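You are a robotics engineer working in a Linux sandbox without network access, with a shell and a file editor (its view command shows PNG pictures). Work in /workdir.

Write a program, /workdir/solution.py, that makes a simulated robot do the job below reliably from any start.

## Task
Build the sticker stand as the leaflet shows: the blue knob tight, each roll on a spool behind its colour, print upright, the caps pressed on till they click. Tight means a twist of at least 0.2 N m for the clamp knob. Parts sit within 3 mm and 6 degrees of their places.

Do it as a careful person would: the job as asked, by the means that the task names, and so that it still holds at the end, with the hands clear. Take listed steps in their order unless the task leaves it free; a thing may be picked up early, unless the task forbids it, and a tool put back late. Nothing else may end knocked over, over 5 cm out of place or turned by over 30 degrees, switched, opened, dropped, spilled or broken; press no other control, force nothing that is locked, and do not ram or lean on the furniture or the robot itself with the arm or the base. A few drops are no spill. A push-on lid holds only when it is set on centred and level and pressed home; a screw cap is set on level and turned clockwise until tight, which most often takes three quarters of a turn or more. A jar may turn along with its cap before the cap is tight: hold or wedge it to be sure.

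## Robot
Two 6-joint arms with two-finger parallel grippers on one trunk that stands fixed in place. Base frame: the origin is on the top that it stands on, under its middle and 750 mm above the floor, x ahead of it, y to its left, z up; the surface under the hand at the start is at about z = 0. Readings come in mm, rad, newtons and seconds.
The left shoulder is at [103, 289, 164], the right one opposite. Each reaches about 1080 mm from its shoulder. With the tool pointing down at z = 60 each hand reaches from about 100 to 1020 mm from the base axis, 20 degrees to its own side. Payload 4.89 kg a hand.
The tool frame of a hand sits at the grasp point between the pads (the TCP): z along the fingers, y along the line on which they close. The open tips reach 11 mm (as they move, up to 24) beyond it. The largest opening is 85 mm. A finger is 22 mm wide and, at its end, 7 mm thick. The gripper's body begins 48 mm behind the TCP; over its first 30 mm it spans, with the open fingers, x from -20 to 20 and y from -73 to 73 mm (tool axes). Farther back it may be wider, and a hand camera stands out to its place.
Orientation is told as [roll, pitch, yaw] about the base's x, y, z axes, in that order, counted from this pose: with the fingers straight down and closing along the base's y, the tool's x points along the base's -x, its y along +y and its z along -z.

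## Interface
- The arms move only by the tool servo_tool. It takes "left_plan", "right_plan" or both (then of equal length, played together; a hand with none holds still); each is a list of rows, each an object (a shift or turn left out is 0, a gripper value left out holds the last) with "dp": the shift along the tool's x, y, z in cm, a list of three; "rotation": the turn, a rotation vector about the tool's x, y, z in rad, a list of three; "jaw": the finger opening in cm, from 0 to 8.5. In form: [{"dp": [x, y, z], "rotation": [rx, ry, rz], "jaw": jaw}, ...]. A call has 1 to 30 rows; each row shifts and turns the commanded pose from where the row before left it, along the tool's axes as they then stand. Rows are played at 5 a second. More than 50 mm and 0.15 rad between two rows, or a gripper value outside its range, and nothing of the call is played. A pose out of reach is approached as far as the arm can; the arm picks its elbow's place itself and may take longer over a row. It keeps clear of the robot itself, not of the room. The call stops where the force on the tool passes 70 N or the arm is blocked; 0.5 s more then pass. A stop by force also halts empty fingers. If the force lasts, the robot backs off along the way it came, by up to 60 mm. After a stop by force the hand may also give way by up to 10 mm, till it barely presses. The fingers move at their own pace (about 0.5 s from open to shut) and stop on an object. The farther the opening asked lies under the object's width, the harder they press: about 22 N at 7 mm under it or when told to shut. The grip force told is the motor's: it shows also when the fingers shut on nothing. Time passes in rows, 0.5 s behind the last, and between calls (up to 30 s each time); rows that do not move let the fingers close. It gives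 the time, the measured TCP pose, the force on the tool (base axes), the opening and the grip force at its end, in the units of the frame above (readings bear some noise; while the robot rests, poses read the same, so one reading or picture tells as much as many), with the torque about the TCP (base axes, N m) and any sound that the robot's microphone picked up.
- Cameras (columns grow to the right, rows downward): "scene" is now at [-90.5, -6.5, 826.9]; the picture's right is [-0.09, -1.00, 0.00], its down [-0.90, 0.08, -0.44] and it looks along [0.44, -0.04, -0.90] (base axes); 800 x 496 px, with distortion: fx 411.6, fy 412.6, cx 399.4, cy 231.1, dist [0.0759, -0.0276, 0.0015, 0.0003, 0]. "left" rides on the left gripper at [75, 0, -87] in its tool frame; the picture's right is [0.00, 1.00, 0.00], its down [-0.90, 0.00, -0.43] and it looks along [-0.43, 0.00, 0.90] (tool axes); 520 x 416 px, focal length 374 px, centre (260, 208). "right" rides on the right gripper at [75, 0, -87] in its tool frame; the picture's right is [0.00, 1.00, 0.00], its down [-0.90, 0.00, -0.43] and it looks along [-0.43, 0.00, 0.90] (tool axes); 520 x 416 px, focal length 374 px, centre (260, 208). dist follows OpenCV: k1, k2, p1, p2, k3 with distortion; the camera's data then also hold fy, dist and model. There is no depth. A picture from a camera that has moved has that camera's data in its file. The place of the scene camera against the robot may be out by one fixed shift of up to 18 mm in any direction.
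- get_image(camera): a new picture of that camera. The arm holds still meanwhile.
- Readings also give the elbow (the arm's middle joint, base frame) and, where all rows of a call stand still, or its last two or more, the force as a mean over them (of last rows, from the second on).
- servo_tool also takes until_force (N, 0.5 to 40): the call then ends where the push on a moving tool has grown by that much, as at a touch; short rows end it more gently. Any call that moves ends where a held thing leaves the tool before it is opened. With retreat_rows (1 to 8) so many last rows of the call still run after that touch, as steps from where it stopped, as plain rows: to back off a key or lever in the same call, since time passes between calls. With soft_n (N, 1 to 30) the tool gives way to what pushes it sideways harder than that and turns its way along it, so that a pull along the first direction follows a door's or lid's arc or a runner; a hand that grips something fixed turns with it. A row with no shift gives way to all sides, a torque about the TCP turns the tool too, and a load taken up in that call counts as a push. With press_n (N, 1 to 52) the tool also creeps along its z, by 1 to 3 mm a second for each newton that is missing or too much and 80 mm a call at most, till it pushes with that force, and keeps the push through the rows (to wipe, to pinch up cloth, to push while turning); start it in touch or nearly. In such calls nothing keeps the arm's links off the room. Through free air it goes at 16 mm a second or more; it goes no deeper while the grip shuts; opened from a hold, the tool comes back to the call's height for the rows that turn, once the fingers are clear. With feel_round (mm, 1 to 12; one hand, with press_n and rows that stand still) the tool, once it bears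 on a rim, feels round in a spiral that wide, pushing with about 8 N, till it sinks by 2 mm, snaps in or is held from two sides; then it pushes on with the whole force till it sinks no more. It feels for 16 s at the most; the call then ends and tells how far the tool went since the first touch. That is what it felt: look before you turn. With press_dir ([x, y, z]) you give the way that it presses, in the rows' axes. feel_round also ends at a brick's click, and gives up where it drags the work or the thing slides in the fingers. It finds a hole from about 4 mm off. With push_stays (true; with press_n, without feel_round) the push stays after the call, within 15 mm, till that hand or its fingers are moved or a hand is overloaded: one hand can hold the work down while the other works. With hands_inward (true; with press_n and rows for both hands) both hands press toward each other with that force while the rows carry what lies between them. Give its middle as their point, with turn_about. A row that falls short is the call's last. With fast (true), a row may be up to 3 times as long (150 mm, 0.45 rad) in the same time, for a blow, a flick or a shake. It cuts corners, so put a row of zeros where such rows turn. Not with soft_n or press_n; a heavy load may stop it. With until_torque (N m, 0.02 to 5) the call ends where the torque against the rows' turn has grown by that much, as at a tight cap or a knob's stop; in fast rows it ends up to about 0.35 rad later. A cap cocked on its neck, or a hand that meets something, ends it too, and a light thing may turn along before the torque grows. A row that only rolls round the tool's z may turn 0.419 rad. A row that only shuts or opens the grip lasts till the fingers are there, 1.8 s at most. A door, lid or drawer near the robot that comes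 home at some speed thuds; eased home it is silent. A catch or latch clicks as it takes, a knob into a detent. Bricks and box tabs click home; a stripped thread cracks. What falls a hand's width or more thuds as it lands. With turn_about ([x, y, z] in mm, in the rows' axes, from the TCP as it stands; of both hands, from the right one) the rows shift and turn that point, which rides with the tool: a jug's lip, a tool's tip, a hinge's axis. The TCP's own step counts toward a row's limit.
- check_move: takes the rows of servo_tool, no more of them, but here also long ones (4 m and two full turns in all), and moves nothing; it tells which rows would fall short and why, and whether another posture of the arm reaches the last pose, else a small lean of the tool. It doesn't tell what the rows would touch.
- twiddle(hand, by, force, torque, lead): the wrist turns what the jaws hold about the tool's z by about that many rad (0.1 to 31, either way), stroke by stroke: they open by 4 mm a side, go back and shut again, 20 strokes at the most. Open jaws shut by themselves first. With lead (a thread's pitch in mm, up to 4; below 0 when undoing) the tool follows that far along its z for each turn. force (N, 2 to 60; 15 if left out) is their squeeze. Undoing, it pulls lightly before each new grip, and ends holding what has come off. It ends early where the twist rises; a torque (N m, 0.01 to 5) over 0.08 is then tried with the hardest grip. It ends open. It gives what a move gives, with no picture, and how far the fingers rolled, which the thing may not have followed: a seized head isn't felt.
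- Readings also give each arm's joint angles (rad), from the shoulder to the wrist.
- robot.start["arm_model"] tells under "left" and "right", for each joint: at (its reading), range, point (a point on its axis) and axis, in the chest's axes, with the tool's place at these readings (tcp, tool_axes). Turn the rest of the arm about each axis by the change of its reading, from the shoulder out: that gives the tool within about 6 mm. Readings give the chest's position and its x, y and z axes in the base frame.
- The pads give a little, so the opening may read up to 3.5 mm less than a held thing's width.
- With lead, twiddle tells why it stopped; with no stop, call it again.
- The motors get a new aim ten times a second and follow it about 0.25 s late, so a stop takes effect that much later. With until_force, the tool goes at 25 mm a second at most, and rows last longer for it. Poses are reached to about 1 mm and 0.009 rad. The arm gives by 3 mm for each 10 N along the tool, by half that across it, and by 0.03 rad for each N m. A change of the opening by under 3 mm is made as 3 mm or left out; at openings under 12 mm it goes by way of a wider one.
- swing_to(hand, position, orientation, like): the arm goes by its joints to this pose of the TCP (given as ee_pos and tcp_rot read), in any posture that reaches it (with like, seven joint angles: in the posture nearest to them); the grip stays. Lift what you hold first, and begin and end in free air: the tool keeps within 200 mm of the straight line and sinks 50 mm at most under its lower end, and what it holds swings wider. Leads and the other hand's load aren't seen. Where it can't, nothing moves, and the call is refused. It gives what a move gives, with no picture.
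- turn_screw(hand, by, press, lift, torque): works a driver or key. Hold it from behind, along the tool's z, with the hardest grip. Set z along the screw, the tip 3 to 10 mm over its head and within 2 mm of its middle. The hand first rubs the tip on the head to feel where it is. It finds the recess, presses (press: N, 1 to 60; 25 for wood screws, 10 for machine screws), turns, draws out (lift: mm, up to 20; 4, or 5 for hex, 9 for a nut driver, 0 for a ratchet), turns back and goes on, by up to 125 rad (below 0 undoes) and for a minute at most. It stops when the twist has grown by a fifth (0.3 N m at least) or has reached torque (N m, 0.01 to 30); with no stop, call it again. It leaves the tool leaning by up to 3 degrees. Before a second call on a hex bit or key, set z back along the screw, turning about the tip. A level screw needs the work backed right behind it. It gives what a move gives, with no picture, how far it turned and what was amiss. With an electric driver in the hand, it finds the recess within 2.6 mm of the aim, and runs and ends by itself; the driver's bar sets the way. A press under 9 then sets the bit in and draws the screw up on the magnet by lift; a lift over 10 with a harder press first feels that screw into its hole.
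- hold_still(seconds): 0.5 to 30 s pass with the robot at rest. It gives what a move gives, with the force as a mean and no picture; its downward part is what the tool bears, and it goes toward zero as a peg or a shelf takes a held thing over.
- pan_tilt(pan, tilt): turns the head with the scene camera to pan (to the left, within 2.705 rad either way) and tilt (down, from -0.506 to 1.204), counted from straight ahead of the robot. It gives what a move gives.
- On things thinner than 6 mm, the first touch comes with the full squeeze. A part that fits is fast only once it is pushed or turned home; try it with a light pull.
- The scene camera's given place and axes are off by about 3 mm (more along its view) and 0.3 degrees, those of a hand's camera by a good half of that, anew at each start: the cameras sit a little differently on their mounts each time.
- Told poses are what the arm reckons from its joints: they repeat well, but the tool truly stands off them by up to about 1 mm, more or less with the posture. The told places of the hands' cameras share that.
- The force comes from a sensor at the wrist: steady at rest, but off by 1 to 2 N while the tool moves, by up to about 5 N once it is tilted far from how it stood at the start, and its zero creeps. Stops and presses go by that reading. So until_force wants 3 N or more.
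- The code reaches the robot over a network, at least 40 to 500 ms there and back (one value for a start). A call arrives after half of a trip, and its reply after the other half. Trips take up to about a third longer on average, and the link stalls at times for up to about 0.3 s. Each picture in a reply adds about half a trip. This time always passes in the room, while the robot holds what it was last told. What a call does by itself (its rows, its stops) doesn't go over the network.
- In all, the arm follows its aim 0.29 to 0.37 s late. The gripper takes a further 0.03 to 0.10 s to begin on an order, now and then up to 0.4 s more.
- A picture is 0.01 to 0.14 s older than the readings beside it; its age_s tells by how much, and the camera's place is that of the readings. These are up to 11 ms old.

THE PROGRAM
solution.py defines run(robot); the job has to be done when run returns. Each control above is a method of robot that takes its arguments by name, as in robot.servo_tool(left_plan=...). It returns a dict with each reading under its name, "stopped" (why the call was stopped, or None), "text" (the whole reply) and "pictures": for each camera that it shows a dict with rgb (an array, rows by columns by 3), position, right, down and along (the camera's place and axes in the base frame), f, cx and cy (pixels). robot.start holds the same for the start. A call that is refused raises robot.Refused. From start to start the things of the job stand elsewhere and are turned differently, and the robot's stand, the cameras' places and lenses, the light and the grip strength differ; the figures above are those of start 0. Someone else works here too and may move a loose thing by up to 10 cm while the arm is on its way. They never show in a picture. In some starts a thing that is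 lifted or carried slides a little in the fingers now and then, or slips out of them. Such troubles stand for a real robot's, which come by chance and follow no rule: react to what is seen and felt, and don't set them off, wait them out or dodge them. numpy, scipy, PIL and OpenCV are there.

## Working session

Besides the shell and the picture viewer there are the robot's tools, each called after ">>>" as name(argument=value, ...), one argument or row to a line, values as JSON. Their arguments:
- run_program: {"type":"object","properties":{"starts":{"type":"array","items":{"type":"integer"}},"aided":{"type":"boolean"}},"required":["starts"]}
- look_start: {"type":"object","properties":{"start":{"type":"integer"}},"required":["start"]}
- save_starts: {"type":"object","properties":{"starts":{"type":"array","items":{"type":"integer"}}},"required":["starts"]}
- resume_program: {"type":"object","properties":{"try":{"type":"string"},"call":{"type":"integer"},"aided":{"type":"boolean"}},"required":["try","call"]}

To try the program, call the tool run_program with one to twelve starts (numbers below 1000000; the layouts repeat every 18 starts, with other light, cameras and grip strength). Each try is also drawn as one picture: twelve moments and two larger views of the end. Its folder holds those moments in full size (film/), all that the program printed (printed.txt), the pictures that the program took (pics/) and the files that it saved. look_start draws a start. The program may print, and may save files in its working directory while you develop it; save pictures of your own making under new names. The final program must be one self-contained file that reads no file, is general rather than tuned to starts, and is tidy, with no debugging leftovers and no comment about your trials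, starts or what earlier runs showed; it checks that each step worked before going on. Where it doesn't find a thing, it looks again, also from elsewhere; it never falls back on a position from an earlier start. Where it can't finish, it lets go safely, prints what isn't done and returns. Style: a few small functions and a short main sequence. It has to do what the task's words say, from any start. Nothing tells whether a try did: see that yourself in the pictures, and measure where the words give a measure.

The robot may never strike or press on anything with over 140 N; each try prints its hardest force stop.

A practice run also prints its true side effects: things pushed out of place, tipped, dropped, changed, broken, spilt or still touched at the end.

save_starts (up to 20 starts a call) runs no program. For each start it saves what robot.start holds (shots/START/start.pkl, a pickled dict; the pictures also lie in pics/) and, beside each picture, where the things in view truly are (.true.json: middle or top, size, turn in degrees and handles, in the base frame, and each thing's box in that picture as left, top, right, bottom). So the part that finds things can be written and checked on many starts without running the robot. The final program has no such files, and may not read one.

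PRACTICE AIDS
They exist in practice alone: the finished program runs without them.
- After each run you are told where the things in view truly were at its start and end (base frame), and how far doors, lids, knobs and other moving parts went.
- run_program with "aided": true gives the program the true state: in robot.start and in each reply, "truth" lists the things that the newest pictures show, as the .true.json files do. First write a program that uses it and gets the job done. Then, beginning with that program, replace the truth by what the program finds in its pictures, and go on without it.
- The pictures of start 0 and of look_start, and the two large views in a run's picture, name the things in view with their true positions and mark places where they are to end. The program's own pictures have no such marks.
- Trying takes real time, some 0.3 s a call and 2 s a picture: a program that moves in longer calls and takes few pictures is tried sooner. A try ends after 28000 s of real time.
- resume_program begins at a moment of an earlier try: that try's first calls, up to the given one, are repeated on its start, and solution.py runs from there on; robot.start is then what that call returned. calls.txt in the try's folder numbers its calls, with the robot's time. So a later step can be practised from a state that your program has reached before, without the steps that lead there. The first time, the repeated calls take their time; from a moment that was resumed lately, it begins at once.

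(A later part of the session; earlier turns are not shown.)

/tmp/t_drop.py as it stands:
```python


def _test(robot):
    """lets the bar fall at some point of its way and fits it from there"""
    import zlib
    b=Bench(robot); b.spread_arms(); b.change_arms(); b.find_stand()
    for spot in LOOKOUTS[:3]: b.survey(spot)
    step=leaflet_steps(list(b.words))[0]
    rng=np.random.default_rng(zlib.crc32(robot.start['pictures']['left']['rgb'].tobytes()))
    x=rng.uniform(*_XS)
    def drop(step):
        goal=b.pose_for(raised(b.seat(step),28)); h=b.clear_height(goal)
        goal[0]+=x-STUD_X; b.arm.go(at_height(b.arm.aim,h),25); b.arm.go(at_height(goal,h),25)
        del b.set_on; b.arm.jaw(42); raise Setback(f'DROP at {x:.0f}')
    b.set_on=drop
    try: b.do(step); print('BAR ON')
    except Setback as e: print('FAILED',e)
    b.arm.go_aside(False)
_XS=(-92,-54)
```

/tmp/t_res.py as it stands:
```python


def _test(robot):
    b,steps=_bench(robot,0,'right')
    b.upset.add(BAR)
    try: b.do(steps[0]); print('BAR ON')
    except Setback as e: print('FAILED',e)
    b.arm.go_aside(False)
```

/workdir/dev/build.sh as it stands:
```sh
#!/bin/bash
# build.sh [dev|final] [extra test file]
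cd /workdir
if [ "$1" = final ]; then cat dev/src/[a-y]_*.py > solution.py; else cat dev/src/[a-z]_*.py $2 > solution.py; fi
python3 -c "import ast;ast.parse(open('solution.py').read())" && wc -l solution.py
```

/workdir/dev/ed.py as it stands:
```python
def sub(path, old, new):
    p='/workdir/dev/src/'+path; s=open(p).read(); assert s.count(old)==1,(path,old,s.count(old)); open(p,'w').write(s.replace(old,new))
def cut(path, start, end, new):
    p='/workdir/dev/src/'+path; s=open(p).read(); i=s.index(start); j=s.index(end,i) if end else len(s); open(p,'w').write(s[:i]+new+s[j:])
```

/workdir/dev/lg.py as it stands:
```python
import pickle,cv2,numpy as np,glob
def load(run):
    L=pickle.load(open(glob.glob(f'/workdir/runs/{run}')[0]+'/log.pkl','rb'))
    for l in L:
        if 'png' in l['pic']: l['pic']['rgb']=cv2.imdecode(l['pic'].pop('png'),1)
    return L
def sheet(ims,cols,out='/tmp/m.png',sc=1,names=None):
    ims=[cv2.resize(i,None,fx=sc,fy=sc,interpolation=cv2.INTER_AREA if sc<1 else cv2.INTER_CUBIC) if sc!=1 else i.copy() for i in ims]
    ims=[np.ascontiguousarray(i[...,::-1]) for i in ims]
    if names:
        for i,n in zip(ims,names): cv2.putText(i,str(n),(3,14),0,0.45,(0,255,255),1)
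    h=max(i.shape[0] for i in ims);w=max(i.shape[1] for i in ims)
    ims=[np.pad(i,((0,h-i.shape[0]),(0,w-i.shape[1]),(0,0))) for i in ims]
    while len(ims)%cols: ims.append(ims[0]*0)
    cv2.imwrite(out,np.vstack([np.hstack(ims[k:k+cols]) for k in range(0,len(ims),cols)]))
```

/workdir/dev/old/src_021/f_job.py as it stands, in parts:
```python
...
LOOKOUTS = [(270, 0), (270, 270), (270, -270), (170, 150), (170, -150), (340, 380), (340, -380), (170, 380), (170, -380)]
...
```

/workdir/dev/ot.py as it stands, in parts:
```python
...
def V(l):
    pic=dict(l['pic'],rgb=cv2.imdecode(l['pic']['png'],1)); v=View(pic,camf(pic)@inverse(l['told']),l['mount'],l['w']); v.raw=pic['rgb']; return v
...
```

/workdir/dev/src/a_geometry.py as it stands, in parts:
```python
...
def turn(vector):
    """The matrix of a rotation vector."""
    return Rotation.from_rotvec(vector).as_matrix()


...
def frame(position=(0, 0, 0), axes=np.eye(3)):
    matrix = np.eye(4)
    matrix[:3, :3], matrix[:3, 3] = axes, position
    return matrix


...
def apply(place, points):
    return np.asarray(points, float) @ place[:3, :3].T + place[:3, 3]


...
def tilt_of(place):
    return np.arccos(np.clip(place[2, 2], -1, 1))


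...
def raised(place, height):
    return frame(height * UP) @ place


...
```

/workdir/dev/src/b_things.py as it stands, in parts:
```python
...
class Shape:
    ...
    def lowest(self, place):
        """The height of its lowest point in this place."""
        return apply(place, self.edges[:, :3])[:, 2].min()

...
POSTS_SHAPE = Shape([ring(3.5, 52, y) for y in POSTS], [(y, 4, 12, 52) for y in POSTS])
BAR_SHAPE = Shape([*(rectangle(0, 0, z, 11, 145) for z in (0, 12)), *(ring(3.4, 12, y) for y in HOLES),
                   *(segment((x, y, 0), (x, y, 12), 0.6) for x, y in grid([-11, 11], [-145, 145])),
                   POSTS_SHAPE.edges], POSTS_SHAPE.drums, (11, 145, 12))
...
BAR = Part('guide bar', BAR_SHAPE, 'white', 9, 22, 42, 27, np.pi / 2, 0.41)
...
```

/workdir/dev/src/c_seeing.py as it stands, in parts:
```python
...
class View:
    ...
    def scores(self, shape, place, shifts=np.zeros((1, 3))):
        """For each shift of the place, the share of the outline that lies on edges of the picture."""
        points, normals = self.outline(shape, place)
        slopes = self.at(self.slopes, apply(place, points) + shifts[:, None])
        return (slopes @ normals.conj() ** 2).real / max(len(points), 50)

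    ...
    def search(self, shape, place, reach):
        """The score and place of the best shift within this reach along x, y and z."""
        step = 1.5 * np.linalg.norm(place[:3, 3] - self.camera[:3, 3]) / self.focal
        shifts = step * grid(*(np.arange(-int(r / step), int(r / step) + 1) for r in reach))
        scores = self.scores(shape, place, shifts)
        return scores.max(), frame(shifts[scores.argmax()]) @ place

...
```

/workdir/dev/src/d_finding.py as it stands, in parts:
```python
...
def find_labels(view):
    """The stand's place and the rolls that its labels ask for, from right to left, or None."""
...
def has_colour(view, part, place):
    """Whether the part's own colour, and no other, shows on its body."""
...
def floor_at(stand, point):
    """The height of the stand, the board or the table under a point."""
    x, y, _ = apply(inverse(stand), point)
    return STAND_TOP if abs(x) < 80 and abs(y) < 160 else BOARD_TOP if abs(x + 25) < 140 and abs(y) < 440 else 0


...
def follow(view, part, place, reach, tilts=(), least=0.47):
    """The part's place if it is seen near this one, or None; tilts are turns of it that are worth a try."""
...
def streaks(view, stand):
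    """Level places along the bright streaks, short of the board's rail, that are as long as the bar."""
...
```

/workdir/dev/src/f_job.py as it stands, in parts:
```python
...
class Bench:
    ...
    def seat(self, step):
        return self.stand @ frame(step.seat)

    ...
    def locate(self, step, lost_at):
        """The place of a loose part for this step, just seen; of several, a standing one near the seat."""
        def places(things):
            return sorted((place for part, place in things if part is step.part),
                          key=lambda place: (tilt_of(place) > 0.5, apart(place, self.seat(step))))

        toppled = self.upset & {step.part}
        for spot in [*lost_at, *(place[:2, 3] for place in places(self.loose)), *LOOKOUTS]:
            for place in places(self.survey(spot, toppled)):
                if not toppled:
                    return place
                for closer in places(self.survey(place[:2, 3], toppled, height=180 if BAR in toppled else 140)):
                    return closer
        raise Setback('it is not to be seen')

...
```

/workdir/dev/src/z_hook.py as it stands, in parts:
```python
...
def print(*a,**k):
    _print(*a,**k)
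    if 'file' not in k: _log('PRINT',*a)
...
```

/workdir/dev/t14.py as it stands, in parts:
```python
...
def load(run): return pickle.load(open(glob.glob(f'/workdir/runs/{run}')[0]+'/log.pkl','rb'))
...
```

>>> resume_program(
  try="053_start2013",
  call=44,
)

```text
start 2013: the program ran to its end; ended at 1146 s after 514 calls; force stops 0; side effects: none; picture: runs/054_start2013/film.png
truly, at the start (base frame, mm): roll spool middle [360.0, 150.0, 32.0], turned -90.0 degrees; red sticker roll middle [370.0, -436.0, 28.0], turned -2.0 degrees; roll spool middle [235.0, 155.0, 32.0], turned -90.0 degrees; yellow sticker roll middle [285.0, -325.0, 28.0], turned -90.0 degrees; roll spool middle [300.0, 260.0, 32.0], turned -90.0 degrees; green sticker roll middle [380.0, -325.0, 28.0], turned -90.0 degrees; guide bar middle [188.0, -90.0, 34.0], turned -90.0 degrees; spindle cap middle [200.0, -325.0, 19.0], turned -90.0 degrees; spindle cap middle [205.0, -400.0, 19.0], turned -90.0 degrees; spindle cap middle [289.0, -414.0, 19.0], turned 52.0 degrees; clamp knob middle [194.0, 237.0, 17.0], turned -4.0 degrees; leaflet middle [545.0, -90.0, 133.0], turned -90.0 degrees; sticker stand base middle [320.0, -90.0, 45.0], turned -90.0 degrees; sticker kit board middle [295.0, -90.0, 19.0], turned -90.0 degrees
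truly, at the end (base frame, mm): roll spool middle [360.0, 150.0, 32.0], turned -90.0 degrees; red sticker roll middle [370.0, -436.0, 28.0], turned -2.0 degrees; roll spool middle [235.0, 155.0, 32.0], turned -90.0 degrees; yellow sticker roll middle [285.0, -325.0, 28.0], turned -90.0 degrees; roll spool middle [300.0, 260.0, 32.0], turned -90.0 degrees; green sticker roll middle [380.0, -325.0, 28.0], turned -90.0 degrees; guide bar middle [214.0, -89.0, 21.0], turned -90.0 degrees; spindle cap middle [200.0, -325.0, 19.0], turned -90.0 degrees; spindle cap middle [205.0, -400.0, 19.0], turned -90.0 degrees; spindle cap middle [289.0, -414.0, 19.0], turned 52.0 degrees; clamp knob middle [194.0, 237.0, 17.0], turned -4.0 degrees; leaflet middle [545.0, -90.0, 133.0], turned -90.0 degrees; sticker stand base middle [320.0, -90.0, 45.0], turned -90.0 degrees; sticker kit board middle [295.0, -90.0, 19.0], turned -90.0 degrees
guide bar: it is not to be seen
guide bar: it is not to be seen
guide bar: it is not to be seen
guide bar: it is not to be seen
guide bar: it is not to be seen
guide bar: it is not to be seen
guide bar: it is not to be seen
guide bar: it is not to be seen
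guide bar: it is not to be seen
guide bar: it is not to be seen
guide bar: it is not to be seen
guide bar: it is not to be seen
FAILED the guide bar could not be fitted
```

>>> resume_program(
  try="053_start2013",
  call=172,
)

```text
start 2013: the program ran to its end; ended at 410 s after 51 calls; force stops 1, the hardest at 71 N; side effects: none; picture: runs/055_start2013/film.png
truly, at the start (base frame, mm): roll spool middle [360.0, 150.0, 32.0], turned -90.0 degrees; red sticker roll middle [370.0, -436.0, 28.0], turned -2.0 degrees; roll spool middle [235.0, 155.0, 32.0], turned -90.0 degrees; yellow sticker roll middle [285.0, -325.0, 28.0], turned -90.0 degrees; roll spool middle [300.0, 260.0, 32.0], turned -90.0 degrees; green sticker roll middle [380.0, -325.0, 28.0], turned -90.0 degrees; guide bar middle [188.0, -90.0, 34.0], turned -90.0 degrees; spindle cap middle [200.0, -325.0, 19.0], turned -90.0 degrees; spindle cap middle [205.0, -400.0, 19.0], turned -90.0 degrees; spindle cap middle [289.0, -414.0, 19.0], turned 52.0 degrees; clamp knob middle [194.0, 237.0, 17.0], turned -4.0 degrees; leaflet middle [545.0, -90.0, 133.0], turned -90.0 degrees; sticker stand base middle [320.0, -90.0, 45.0], turned -90.0 degrees; sticker kit board middle [295.0, -90.0, 19.0], turned -90.0 degrees
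truly, at the end (base frame, mm): roll spool middle [360.0, 150.0, 32.0], turned -90.0 degrees; red sticker roll middle [370.0, -436.0, 28.0], turned -2.0 degrees; roll spool middle [235.0, 155.0, 32.0], turned -90.0 degrees; yellow sticker roll middle [285.0, -325.0, 28.0], turned -90.0 degrees; roll spool middle [300.0, 260.0, 32.0], turned -90.0 degrees; green sticker roll middle [380.0, -325.0, 28.0], turned -90.0 degrees; guide bar middle [265.0, -89.0, 46.0], turned -90.0 degrees; spindle cap middle [200.0, -325.0, 19.0], turned -90.0 degrees; spindle cap middle [205.0, -400.0, 19.0], turned -90.0 degrees; spindle cap middle [289.0, -414.0, 19.0], turned 52.0 degrees; clamp knob middle [194.0, 237.0, 17.0], turned -4.0 degrees; leaflet middle [545.0, -90.0, 133.0], turned -90.0 degrees; sticker stand base middle [320.0, -90.0, 45.0], turned -90.0 degrees; sticker kit board middle [295.0, -90.0, 19.0], turned -90.0 degrees
BAR ON
```

```bash
cd /workdir; grep "  survey" runs/054_start2013/log.txt | sed 's/  */ /g' | cut -c1-150 | head -7; echo; grep "  survey\|follow\|stops so far" runs/055_start2013/log.txt | sed 's/  */ /g' | cut -c1-130 | grep -v "^\[" | head -8; grep -m1 "stops so far" runs/055_start2013/log.txt | sed 's/  */ /g' | cut -c1-170; cd dev; cat > t34.py <<'E'
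from ot import *
L=pickle.load(open(f'/workdir/runs/054_start2013/log.pkl','rb')); stand=find_labels(V(L[1]))[0]; ims=[]
for i in (5,6):
    view=V(L[i]); fits=[]
    for streak, tilt in product(streaks(view,stand), np.r_[-11:12] * np.pi / 16):
        place = streak @ frame(axes=turn([0, tilt, 0])) @ frame([0, 0, -6])
        for floor in {floor_at(stand, apply(streak, [x, 0, 0])) for x in (-30, 30)}:
            score, found = view.search(BAR_SHAPE, raised(place, floor - BAR_SHAPE.lowest(place)), (8, 8, 2.5))
            fits.append((score,view.search(POSTS_SHAPE, found, (2, 2, 0))[0], found))
    fits.sort(key=lambda f:-f[0]-f[1])
    print(i,L[i]['pose'].round(),' | '.join(f'{a:.2f}+{b:.2f} {apply(p,[0,0,26]).round().astype(int)} t{np.degrees(tilt_of(p)):.0f}' for a,b,p in fits[:3]))
    if fits:
        p=follow(view,BAR,fits[0][2],(0,0,0),least=0); print(view.scores(BAR_SHAPE,p),has_colour(view,BAR,p),apply(p,[0,0,26]),np.degrees(tilt_of(p)))
E
python3 t34.py
```

```text
 survey [270 0] {} clamp[193 238 7] spool[234 157 5] spool[299 262 8]
 survey [270 300] {} spool[300 260 4] clamp[193 236 2] spool[235 154 5]
 survey [ 270 -300] {} yello[ 284 -324 11] green[ 380 -325 7] cap[ 289 -414 5] red r[ 370 -435 7] cap[ 204 -401 5] cap[ 199 -325 6]
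 survey [270 0] {} clamp[193 238 7] spool[234 156 5] spool[299 262 6]
 survey [270 300] {} spool[300 260 4] clamp[193 236 3] spool[234 154 4]
 survey [ 270 -300] {} yello[ 284 -325 11] green[ 379 -325 9] cap[ 289 -414 5] cap[ 204 -401 5] cap[ 199 -325 5]
 survey [170 150] {} spool[235 156 4] clamp[194 238 7] spool[360 151 6] spool[300 261 5]

 survey [270 0] {} clamp[193 237 7] spool[234 156 5] spool[299 262 7]
 survey [270 300] {} spool[300 260 5] clamp[193 236 3] spool[235 154 5]
 survey [ 270 -300] {} yello[ 285 -325 11] green[ 380 -325 8] cap[ 204 -401 5] cap[ 199 -325 6] cap[ 289 -415 6]
 follow guide bar OK [264.71 -89.65 19.92] tilt 0.0 yaw -179.9 d [0.56 0.99 1.45] score 0.73
 survey [270 0] {} clamp[193 238 6] spool[234 157 5] guide[265 -90 20] spool[300 262 7]
 follow guide bar OK [264.53 -89.41 21.11] tilt 0.0 yaw 0.1 d [0.29 0.09 2.2 ] score 0.74
 survey [265. -90.] {'height': 180} guide[265 -89 21]
 follow guide bar OK [264.38 -88.93 19.91] tilt 0.0 yaw 0.1 d [-0.15 0.48 -1.2 ] score 0.81
[327.0] r jaw 85 = None -> [298.5 0.6 280.3 -0. 0.44 0. ] f [-0.4, -0.4, 0.4] w 85.1 stops so far: 1, the hardest at 71 N
5 [300.   1. 280.  -0.   0.  -0.] 
6 [300. 300. 280.  -0.   0.   0.] 
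```

```bash
cd /workdir/dev; cat > t35.py <<'E'
from ot import *
L=pickle.load(open(f'/workdir/runs/054_start2013/log.pkl','rb')); ims=[]
l=[l for l in L[5:20] if abs(l['pose'][1]+150)<5 and l['pose'][0]<250][0]
for v in (V(L[5]),V(l)):
    narrow, wide = (np.ones((int(width * v.focal / v.camera[2, 3]) | 1,) * 2) for width in (8, 36))
    bright = cv2.morphologyEx(np.log(v.rgb.min(2) + 8), cv2.MORPH_TOPHAT, wide)
    ims.append((255*(v.raw/255.)**.7).astype(np.uint8)[::-1,::-1][130:330])
    for least in (.2,.4):
        mask = cv2.morphologyEx(np.uint8(bright>least), cv2.MORPH_OPEN, narrow)
        im=v.raw.copy(); im[mask>0,1]=0; ims.append(im[::-1,::-1][130:330])
sheet(ims,3)
E
python3 t35.py
```

```text
(no output)
```

View /tmp/m.png

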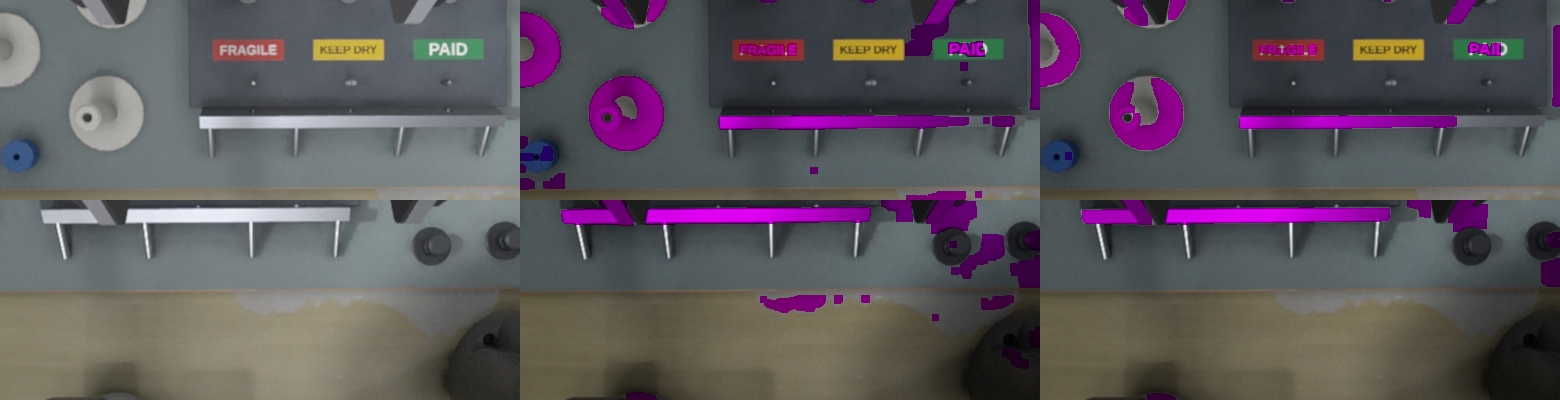

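```bash
cd /workdir/dev; cat > /tmp/fix.py <<'E'
from ed import sub
sub('f_job.py','''        for spot in [*lost_at, *(place[:2, 3] for place in places(self.loose)), *LOOKOUTS]:
''','''        for spot in [*lost_at, *(place[:2, 3] for place in [*places(self.loose), self.seat(step)]), *LOOKOUTS]:
''')
E
PYTHONPATH=. python3 /tmp/fix.py; sed -i 's/^_XS=.*/_XS=(-68,-54)/' /tmp/t_drop.py; cp /tmp/t_drop.py t_drop.py; cp /tmp/t_res.py t_res.py; ./build.sh dev /tmp/t_drop.py; awk 'length>120' src/[a-y]*.py
```

```text
1148 solution.py
```

>>> run_program(
  starts=[2013,2020,2021,2022,2023,2024],
)

```text
start 2013: the program ran to its end; ended at 112 s after 65 calls; force stops 0; side effects: none; picture: runs/056_start2013/film.png
truly, at the start (base frame, mm): roll spool middle [360.0, 150.0, 32.0], turned -90.0 degrees; red sticker roll middle [370.0, -436.0, 28.0], turned -2.0 degrees; roll spool middle [235.0, 155.0, 32.0], turned -90.0 degrees; yellow sticker roll middle [285.0, -325.0, 28.0], turned -90.0 degrees; roll spool middle [300.0, 260.0, 32.0], turned -90.0 degrees; green sticker roll middle [380.0, -325.0, 28.0], turned -90.0 degrees; guide bar middle [188.0, -90.0, 34.0], turned -90.0 degrees; spindle cap middle [200.0, -325.0, 19.0], turned -90.0 degrees; spindle cap middle [205.0, -400.0, 19.0], turned -90.0 degrees; spindle cap middle [289.0, -414.0, 19.0], turned 52.0 degrees; clamp knob middle [194.0, 237.0, 17.0], turned -4.0 degrees; leaflet middle [545.0, -90.0, 133.0], turned -90.0 degrees; sticker stand base middle [320.0, -90.0, 45.0], turned -90.0 degrees; sticker kit board middle [295.0, -90.0, 19.0], turned -90.0 degrees
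truly, at the end (base frame, mm): roll spool middle [360.0, 150.0, 32.0], turned -90.0 degrees; red sticker roll middle [370.0, -436.0, 28.0], turned -2.0 degrees; roll spool middle [235.0, 155.0, 32.0], turned -90.0 degrees; yellow sticker roll middle [285.0, -325.0, 28.0], turned -90.0 degrees; roll spool middle [300.0, 260.0, 32.0], turned -90.0 degrees; green sticker roll middle [380.0, -325.0, 28.0], turned -90.0 degrees; guide bar middle [264.0, -89.0, 46.0], turned -90.0 degrees; spindle cap middle [200.0, -325.0, 19.0], turned -90.0 degrees; spindle cap middle [205.0, -400.0, 19.0], turned -90.0 degrees; spindle cap middle [289.0, -414.0, 19.0], turned 52.0 degrees; clamp knob middle [194.0, 237.0, 17.0], turned -4.0 degrees; leaflet middle [545.0, -90.0, 133.0], turned -90.0 degrees; sticker stand base middle [320.0, -90.0, 45.0], turned -90.0 degrees; sticker kit board middle [295.0, -90.0, 19.0], turned -90.0 degrees
guide bar: DROP at -56
BAR ON

start 2020: the program ran to its end; ended at 162 s after 106 calls; force stops 0; side effects: none; picture: runs/056_start2020/film.png
truly, at the start (base frame, mm): roll spool middle [360.0, 150.0, 32.0], turned -90.0 degrees; red sticker roll middle [351.0, -408.0, 28.0], turned 2.0 degrees; roll spool middle [235.0, 155.0, 32.0], turned -90.0 degrees; yellow sticker roll middle [285.0, -325.0, 28.0], turned -90.0 degrees; roll spool middle [300.0, 260.0, 32.0], turned -90.0 degrees; green sticker roll middle [380.0, -325.0, 28.0], turned -90.0 degrees; guide bar middle [110.0, -62.0, 26.0], turned -92.0 degrees; spindle cap middle [200.0, -325.0, 19.0], turned -90.0 degrees; spindle cap middle [205.0, -400.0, 19.0], turned -90.0 degrees; spindle cap middle [280.0, -415.0, 19.0], turned -90.0 degrees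; clamp knob middle [200.0, 245.0, 17.0], turned -90.0 degrees; leaflet middle [545.0, -90.0, 133.0], turned -90.0 degrees; sticker stand base middle [320.0, -90.0, 45.0], turned -90.0 degrees; sticker kit board middle [295.0, -90.0, 19.0], turned -90.0 degrees
truly, at the end (base frame, mm): roll spool middle [360.0, 150.0, 32.0], turned -90.0 degrees; red sticker roll middle [351.0, -408.0, 28.0], turned 2.0 degrees; roll spool middle [235.0, 155.0, 32.0], turned -90.0 degrees; yellow sticker roll middle [285.0, -325.0, 28.0], turned -90.0 degrees; roll spool middle [300.0, 260.0, 32.0], turned -90.0 degrees; green sticker roll middle [380.0, -325.0, 28.0], turned -90.0 degrees; guide bar middle [264.0, -90.0, 46.0], turned -90.0 degrees; spindle cap middle [200.0, -325.0, 19.0], turned -90.0 degrees; spindle cap middle [205.0, -400.0, 19.0], turned -90.0 degrees; spindle cap middle [280.0, -415.0, 19.0], turned -90.0 degrees; clamp knob middle [200.0, 245.0, 17.0], turned -90.0 degrees; leaflet middle [545.0, -90.0, 133.0], turned -90.0 degrees; sticker stand base middle [320.0, -90.0, 45.0], turned -90.0 degrees; sticker kit board middle [295.0, -90.0, 19.0], turned -90.0 degrees
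guide bar: DROP at -61
guide bar: it has to be set down and gripped anew
BAR ON

start 2021: the program ran to its end; ended at 441 s after 295 calls; force stops 0; side effects: none; picture: runs/056_start2021/film.png
truly, at the start (base frame, mm): roll spool middle [360.0, 200.0, 32.0], turned -90.0 degrees; red sticker roll middle [365.0, -370.0, 28.0], turned -90.0 degrees; roll spool middle [235.0, 205.0, 32.0], turned -90.0 degrees; yellow sticker roll middle [285.0, -275.0, 28.0], turned -90.0 degrees; roll spool middle [300.0, 310.0, 32.0], turned -90.0 degrees; green sticker roll middle [380.0, -275.0, 28.0], turned -90.0 degrees; guide bar middle [133.0, 26.0, 32.0], turned 105.0 degrees; spindle cap middle [200.0, -275.0, 19.0], turned -90.0 degrees; spindle cap middle [205.0, -350.0, 19.0], turned -90.0 degrees; spindle cap middle [280.0, -365.0, 19.0], turned -90.0 degrees; leaflet middle [549.0, -21.0, 133.0], turned -91.0 degrees; sticker stand base middle [320.0, -40.0, 45.0], turned -90.0 degrees; sticker kit board middle [295.0, -40.0, 19.0], turned -90.0 degrees
truly, at the end (base frame, mm): roll spool middle [360.0, 200.0, 32.0], turned -90.0 degrees; red sticker roll middle [365.0, -370.0, 28.0], turned -90.0 degrees; roll spool middle [235.0, 205.0, 32.0], turned -90.0 degrees; yellow sticker roll middle [285.0, -275.0, 28.0], turned -90.0 degrees; roll spool middle [300.0, 310.0, 32.0], turned -90.0 degrees; green sticker roll middle [380.0, -275.0, 28.0], turned -90.0 degrees; guide bar middle [213.0, -40.0, 21.0], turned 90.0 degrees; spindle cap middle [200.0, -275.0, 19.0], turned -90.0 degrees; spindle cap middle [205.0, -350.0, 19.0], turned -90.0 degrees; spindle cap middle [280.0, -365.0, 19.0], turned -90.0 degrees; clamp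 knob middle [215.0, 304.0, 17.0], turned -96.0 degrees; leaflet middle [549.0, -21.0, 133.0], turned -91.0 degrees; sticker stand base middle [320.0, -40.0, 45.0], turned -90.0 degrees; sticker kit board middle [295.0, -40.0, 19.0], turned -90.0 degrees
guide bar: DROP at -68
guide bar: the fingers met something
guide bar: the fingers met something
guide bar: the fingers met something
guide bar: the fingers met something
guide bar: the fingers met something
guide bar: the fingers met something
guide bar: the fingers met something
guide bar: the fingers met something
guide bar: the fingers met something
guide bar: the fingers met something
guide bar: the fingers met something
FAILED the guide bar could not be fitted

start 2022: the program ran to its end; ended at 174 s after 106 calls; force stops 0; side effects: none; picture: runs/056_start2022/film.png
truly, at the start (base frame, mm): roll spool middle [360.0, 200.0, 32.0], turned -90.0 degrees; red sticker roll middle [365.0, -370.0, 28.0], turned -90.0 degrees; roll spool middle [235.0, 205.0, 32.0], turned -90.0 degrees; yellow sticker roll middle [285.0, -275.0, 28.0], turned -90.0 degrees; roll spool middle [300.0, 310.0, 32.0], turned -90.0 degrees; green sticker roll middle [398.0, -264.0, 28.0], turned 21.0 degrees; guide bar middle [188.0, -40.0, 34.0], turned -90.0 degrees; spindle cap middle [200.0, -275.0, 19.0], turned -90.0 degrees; spindle cap middle [205.0, -350.0, 19.0], turned -90.0 degrees; spindle cap middle [280.0, -365.0, 19.0], turned -90.0 degrees; clamp knob middle [209.0, 285.0, 17.0], turned -56.0 degrees; leaflet middle [545.0, -40.0, 133.0], turned -90.0 degrees; sticker stand base middle [320.0, -40.0, 45.0], turned -90.0 degrees; sticker kit board middle [295.0, -40.0, 19.0], turned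 -90.0 degrees
truly, at the end (base frame, mm): roll spool middle [360.0, 200.0, 32.0], turned -90.0 degrees; red sticker roll middle [365.0, -370.0, 28.0], turned -90.0 degrees; roll spool middle [235.0, 205.0, 32.0], turned -90.0 degrees; yellow sticker roll middle [285.0, -275.0, 28.0], turned -90.0 degrees; roll spool middle [300.0, 310.0, 32.0], turned -90.0 degrees; green sticker roll middle [398.0, -264.0, 28.0], turned 21.0 degrees; guide bar middle [265.0, -41.0, 46.0], turned -90.0 degrees; spindle cap middle [200.0, -275.0, 19.0], turned -90.0 degrees; spindle cap middle [205.0, -350.0, 19.0], turned -90.0 degrees; spindle cap middle [280.0, -365.0, 19.0], turned -90.0 degrees; clamp knob middle [209.0, 285.0, 17.0], turned -56.0 degrees; leaflet middle [545.0, -40.0, 133.0], turned -90.0 degrees; sticker stand base middle [320.0, -40.0, 45.0], turned -90.0 degrees; sticker kit board middle [295.0, -40.0, 19.0], turned -90.0 degrees
guide bar: DROP at -66
guide bar: it has to be set down and gripped anew
BAR ON

start 2023: the program ran to its end; ended at 142 s after 106 calls; force stops 0; side effects: none; picture: runs/056_start2023/film.png
truly, at the start (base frame, mm): roll spool middle [360.0, 200.0, 32.0], turned -90.0 degrees; red sticker roll middle [380.0, -380.0, 28.0], turned -31.0 degrees; roll spool middle [235.0, 205.0, 32.0], turned -90.0 degrees; yellow sticker roll middle [285.0, -275.0, 28.0], turned -90.0 degrees; roll spool middle [300.0, 310.0, 32.0], turned -90.0 degrees; green sticker roll middle [380.0, -275.0, 28.0], turned -90.0 degrees; guide bar middle [188.0, -40.0, 34.0], turned -90.0 degrees; spindle cap middle [200.0, -275.0, 19.0], turned -90.0 degrees; spindle cap middle [205.0, -350.0, 19.0], turned -90.0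 degrees; spindle cap middle [276.0, -384.0, 19.0], turned 8.0 degrees; clamp knob middle [200.0, 295.0, 17.0], turned -90.0 degrees; leaflet middle [545.0, -40.0, 133.0], turned -90.0 degrees; sticker stand base middle [320.0, -40.0, 45.0], turned -90.0 degrees; sticker kit board middle [295.0, -40.0, 19.0], turned -90.0 degrees
truly, at the end (base frame, mm): roll spool middle [360.0, 200.0, 32.0], turned -90.0 degrees; red sticker roll middle [380.0, -380.0, 28.0], turned -30.0 degrees; roll spool middle [235.0, 205.0, 32.0], turned -90.0 degrees; yellow sticker roll middle [285.0, -275.0, 28.0], turned -90.0 degrees; roll spool middle [300.0, 310.0, 32.0], turned -90.0 degrees; green sticker roll middle [380.0, -275.0, 28.0], turned -90.0 degrees; guide bar middle [265.0, -41.0, 46.0], turned -90.0 degrees; spindle cap middle [200.0, -275.0, 19.0], turned -90.0 degrees; spindle cap middle [205.0, -350.0, 19.0], turned -90.0 degrees; spindle cap middle [276.0, -384.0, 19.0], turned 8.0 degrees; clamp knob middle [200.0, 295.0, 17.0], turned -90.0 degrees; leaflet middle [545.0, -40.0, 133.0], turned -90.0 degrees; sticker stand base middle [320.0, -40.0, 45.0], turned -90.0 degrees; sticker kit board middle [295.0, -40.0, 19.0], turned -90.0 degrees
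guide bar: DROP at -62
guide bar: it has to be set down and gripped anew
BAR ON

start 2024: the program ran to its end; ended at 80 s after 65 calls; force stops 0; side effects: none; picture: runs/056_start2024/film.png
truly, at the start (base frame, mm): roll spool middle [360.0, 200.0, 32.0], turned -90.0 degrees; red sticker roll middle [365.0, -370.0, 28.0], turned -90.0 degrees; roll spool middle [235.0, 205.0, 32.0], turned -90.0 degrees; yellow sticker roll middle [285.0, -275.0, 28.0], turned -90.0 degrees; roll spool middle [300.0, 310.0, 32.0], turned -90.0 degrees; green sticker roll middle [380.0, -275.0, 28.0], turned -90.0 degrees; guide bar middle [188.0, -40.0, 34.0], turned -90.0 degrees; spindle cap middle [200.0, -275.0, 19.0], turned -90.0 degrees; spindle cap middle [205.0, -350.0, 19.0], turned -90.0 degrees; spindle cap middle [280.0, -365.0, 19.0], turned -90.0 degrees; clamp knob middle [200.0, 295.0, 17.0], turned -90.0 degrees; leaflet middle [545.0, -40.0, 133.0], turned -90.0 degrees; sticker stand base middle [320.0, -40.0, 45.0], turned -90.0 degrees; sticker kit board middle [295.0, -40.0, 19.0], turned -90.0 degrees
truly, at the end (base frame, mm): roll spool middle [360.0, 200.0, 32.0], turned -90.0 degrees; red sticker roll middle [365.0, -370.0, 28.0], turned -90.0 degrees; roll spool middle [235.0, 205.0, 32.0], turned -90.0 degrees; yellow sticker roll middle [285.0, -275.0, 28.0], turned -90.0 degrees; roll spool middle [300.0, 310.0, 32.0], turned -90.0 degrees; green sticker roll middle [380.0, -275.0, 28.0], turned -90.0 degrees; guide bar middle [265.0, -40.0, 46.0], turned -90.0 degrees; spindle cap middle [200.0, -275.0, 19.0], turned -90.0 degrees; spindle cap middle [205.0, -350.0, 19.0], turned -90.0 degrees; spindle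 cap middle [280.0, -365.0, 19.0], turned -90.0 degrees; clamp knob middle [200.0, 295.0, 17.0], turned -90.0 degrees; leaflet middle [545.0, -40.0, 133.0], turned -90.0 degrees; sticker stand base middle [320.0, -40.0, 45.0], turned -90.0 degrees; sticker kit board middle [295.0, -40.0, 19.0], turned -90.0 degrees
guide bar: DROP at -56
BAR ON
```

```bash
cd /workdir/dev; ./build.sh final; cp -r src old/src_056; cd ..; sed -n '/DROP/,$p' runs/056_start2021/log.txt | grep "follow guide bar OK\|probe.*True\|height': 180" | sed 's/  */ /g' | cut -c1-150 | head -12; grep -m2 "  stand" runs/056_start2021/log.txt; for s in 2020 2022 2023; do sed -n '/DROP/,$p' runs/056_start$s/log.txt | grep "follow guide bar OK\|probe" | sed 's/  */ /g' | cut -c1-120 | sed -n '1p;3p'; done;  sed -n '/DROP/,$p' runs/053_start2016/log.txt | grep "follow guide bar OK\|probe" | sed 's/  */ /g' | cut -c1-150 | sed -n '1p;3p;4p;6p'
```

```text
1048 solution.py
 follow guide bar OK [235.56 -41.41 31.43] tilt 111.9 yaw -174.9 d [ 0.25 -1.66 -1.16] score 0.63
 follow guide bar OK [235.94 -38.24 30.81] tilt 111.9 yaw -1.8 d [ 0.14 0.57 -1.38] score 0.70
 survey [236. -41.] {'height': 180} guide[236 -38 31]t112h-180
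 follow guide bar OK [237.99 -39.79 28.81] tilt 111.7 yaw 4.2 d [ 2.05 -1.56 -2. ] score 0.77
[88.1] r probe [200.24 12.75 30.82 0. -0.5 0.01] ('step', 10) = True -> [198.5 13.2 34.2 -0. -0.5 0.02] f [0.6, 0.7, -0.4] w 30.3 stopped in row 5 (ri
 follow guide bar OK [235.26 -41.7 34.16] tilt 111.3 yaw -172.3 d [ 0.34 -2.29 3.03] score 0.66
 follow guide bar OK [235.86 -38.81 30.98] tilt 111.9 yaw 178.3 d [ 0.19 0.44 -1.2 ] score 0.69
 survey [235. -42.] {'height': 180} guide[236 -39 31]t112h-180
 follow guide bar OK [238.09 -38.8 29.13] tilt 112.0 yaw 176.2 d [ 2.23 0.01 -1.85] score 0.71
[122.5] r probe [199.96 -91.22 31.43 0. -0.5 -0.01] ('step', 10) = True -> [197.9 -91.3 34.3 0. -0.5 -0.01] f [1.1, 0.0, -0.2] w 30.3 stopped in row 5
 follow guide bar OK [234.26 -43.52 19.53] tilt 96.1 yaw -156.8 d [-0.03 -0.84 -3.56] score 0.72
 follow guide bar OK [235.95 -39.72 30.97] tilt 112.1 yaw -178.9 d [ 0.2 -0.8 -1.21] score 0.70
  stand [319.84 -39.79   0.94] tilt 0.0 yaw -0.1 score 0.97
  stand [319.58 -39.99   0.77] tilt 0.0 yaw -0.0 score 0.97
 follow guide bar OK [234.47 -89.47 18.17] tilt 87.8 yaw -25.6 d [-0.49 -0.61 -0.83] score 0.76
 follow guide bar OK [235.15 -89.14 19.46] tilt 90.3 yaw -165.0 d [-0.19 0.32 0.59] score 0.61
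 follow guide bar OK [228.77 -42.77 18.6 ] tilt 88.3 yaw -36.9 d [-0.52 -1.55 -1.88] score 0.74
 follow guide bar OK [230.62 -41.68 18.77] tilt 90.5 yaw 175.5 d [ 0.85 0.5 -0.13] score 0.60
 follow guide bar OK [232.11 -37.31 18.72] tilt 87.4 yaw -16.9 d [-0.42 -0.15 -1.77] score 0.77
 follow guide bar OK [233.36 -36.77 18.76] tilt 89.9 yaw -5.9 d [ 0.06 0.63 -0.64] score 0.66
 follow guide bar OK [235.33 -40.65 18.63] tilt 89.8 yaw 70.5 d [ 1.55 -0.44 -0.99] score 0.73
[102.9] r probe [195.34 -93.34 33.29 -0. -0.5 -0.01] ('step', 10) = True -> [194.6 -93.9 34.3 0. -0.5 -0.01] f [-1.1, -1.4, 2.4] w 30.0 stopped in row
 follow guide bar OK [235.56 -40.87 18.94] tilt 90.0 yaw 91.3 d [ 1.65 0.11 -0.72] score 0.72
[143.3] r probe [195.29 -93.76 34.22 -0. -0.5 -0. ] ('step', 10) = False -> [195.7 -93.8 34.1 0. -0.51 -0. ] f [-1.7, -1.1, 1.8] w 30.0 
```

```bash
cd /workdir/dev; ls; cat build.sh; wc -l src/*; grep -n "def " src/f_job.py
```

```text
aided2.py
arm2.py
baseline1.py
build.sh
cache.pkl
cache.py
cal0.py
ed.py
fix0.npy
geo.py
lg.py
lg.sh
mont.py
near.py
old
ot.py
see.py
show.py
src
t10.py
t11.py
t12.py
t13.py
t14.py
t15.py
t16.py
t17.py
t18.py
t19.py
t2.py
t20.py
t21.py
t22.py
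t23.py
t24.py
t25.py
t26.py
t27.py
t28.py
t29.py
t3.py
t30.py
t31.py
t32.py
t33.py
t34.py
t35.py
t4.py
t5.py
t6.py
t7.py
t8.py
t9.py
t_drop.py
t_res.py
tst.py
#!/bin/bash
# build.sh [dev|final] [extra test file]
cd /workdir
if [ "$1" = final ]; then cat dev/src/[a-y]_*.py > solution.py; else cat dev/src/[a-z]_*.py $2 > solution.py; fi
python3 -c "import ast;ast.parse(open('solution.py').read())" && wc -l solution.py
   92 src/a_geometry.py
  108 src/b_things.py
  116 src/c_seeing.py
  177 src/d_finding.py
  202 src/e_arm.py
  353 src/f_job.py
   81 src/z_hook.py
 1129 total
6:    def __init__(self, robot):
11:    def spread_arms(self):
16:    def change_arms(self):
25:    def seat(self, step):
28:    def fitted_things(self):
31:    def obstacles(self, but=None):
37:    def is_loose(self, thing):
42:    def find_stand(self):
56:    def survey(self, spot, toppled=(), height=280):
66:    def right_way_up(self, view, part, place):
72:    def locate(self, step, lost_at):
74:        def places(things):
87:    def look_at_stand(self):
96:    def look_at_seat(self, step):
104:    def roomy_grips(self, kind, part, place):
117:    def approach(self, kind, part, place):
125:    def reach_for(self, part, place):
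140:    def see(self, view, part, place, reach, tilts=()):
147:    def pick(self, part, place):
167:    def see_held(self, view):
174:    def pose_for(self, place):
178:    def carry(self, goal, height):
184:    def clear_height(self, goal):
194:    def lower(self, step):
206:    def set_on(self, step):
221:    def check_grip(self):
227:    def start_thread(self):
235:    def tighten(self, step):
249:    def click(self):
257:    def carry_to_free_spot(self):
275:    def let_go(self):
282:    def attempt(self, step, lost_at):
304:    def do(self, step):
316:    def free_hand(self):
331:def leaflet_steps(rolls):
339:def run(robot):
```

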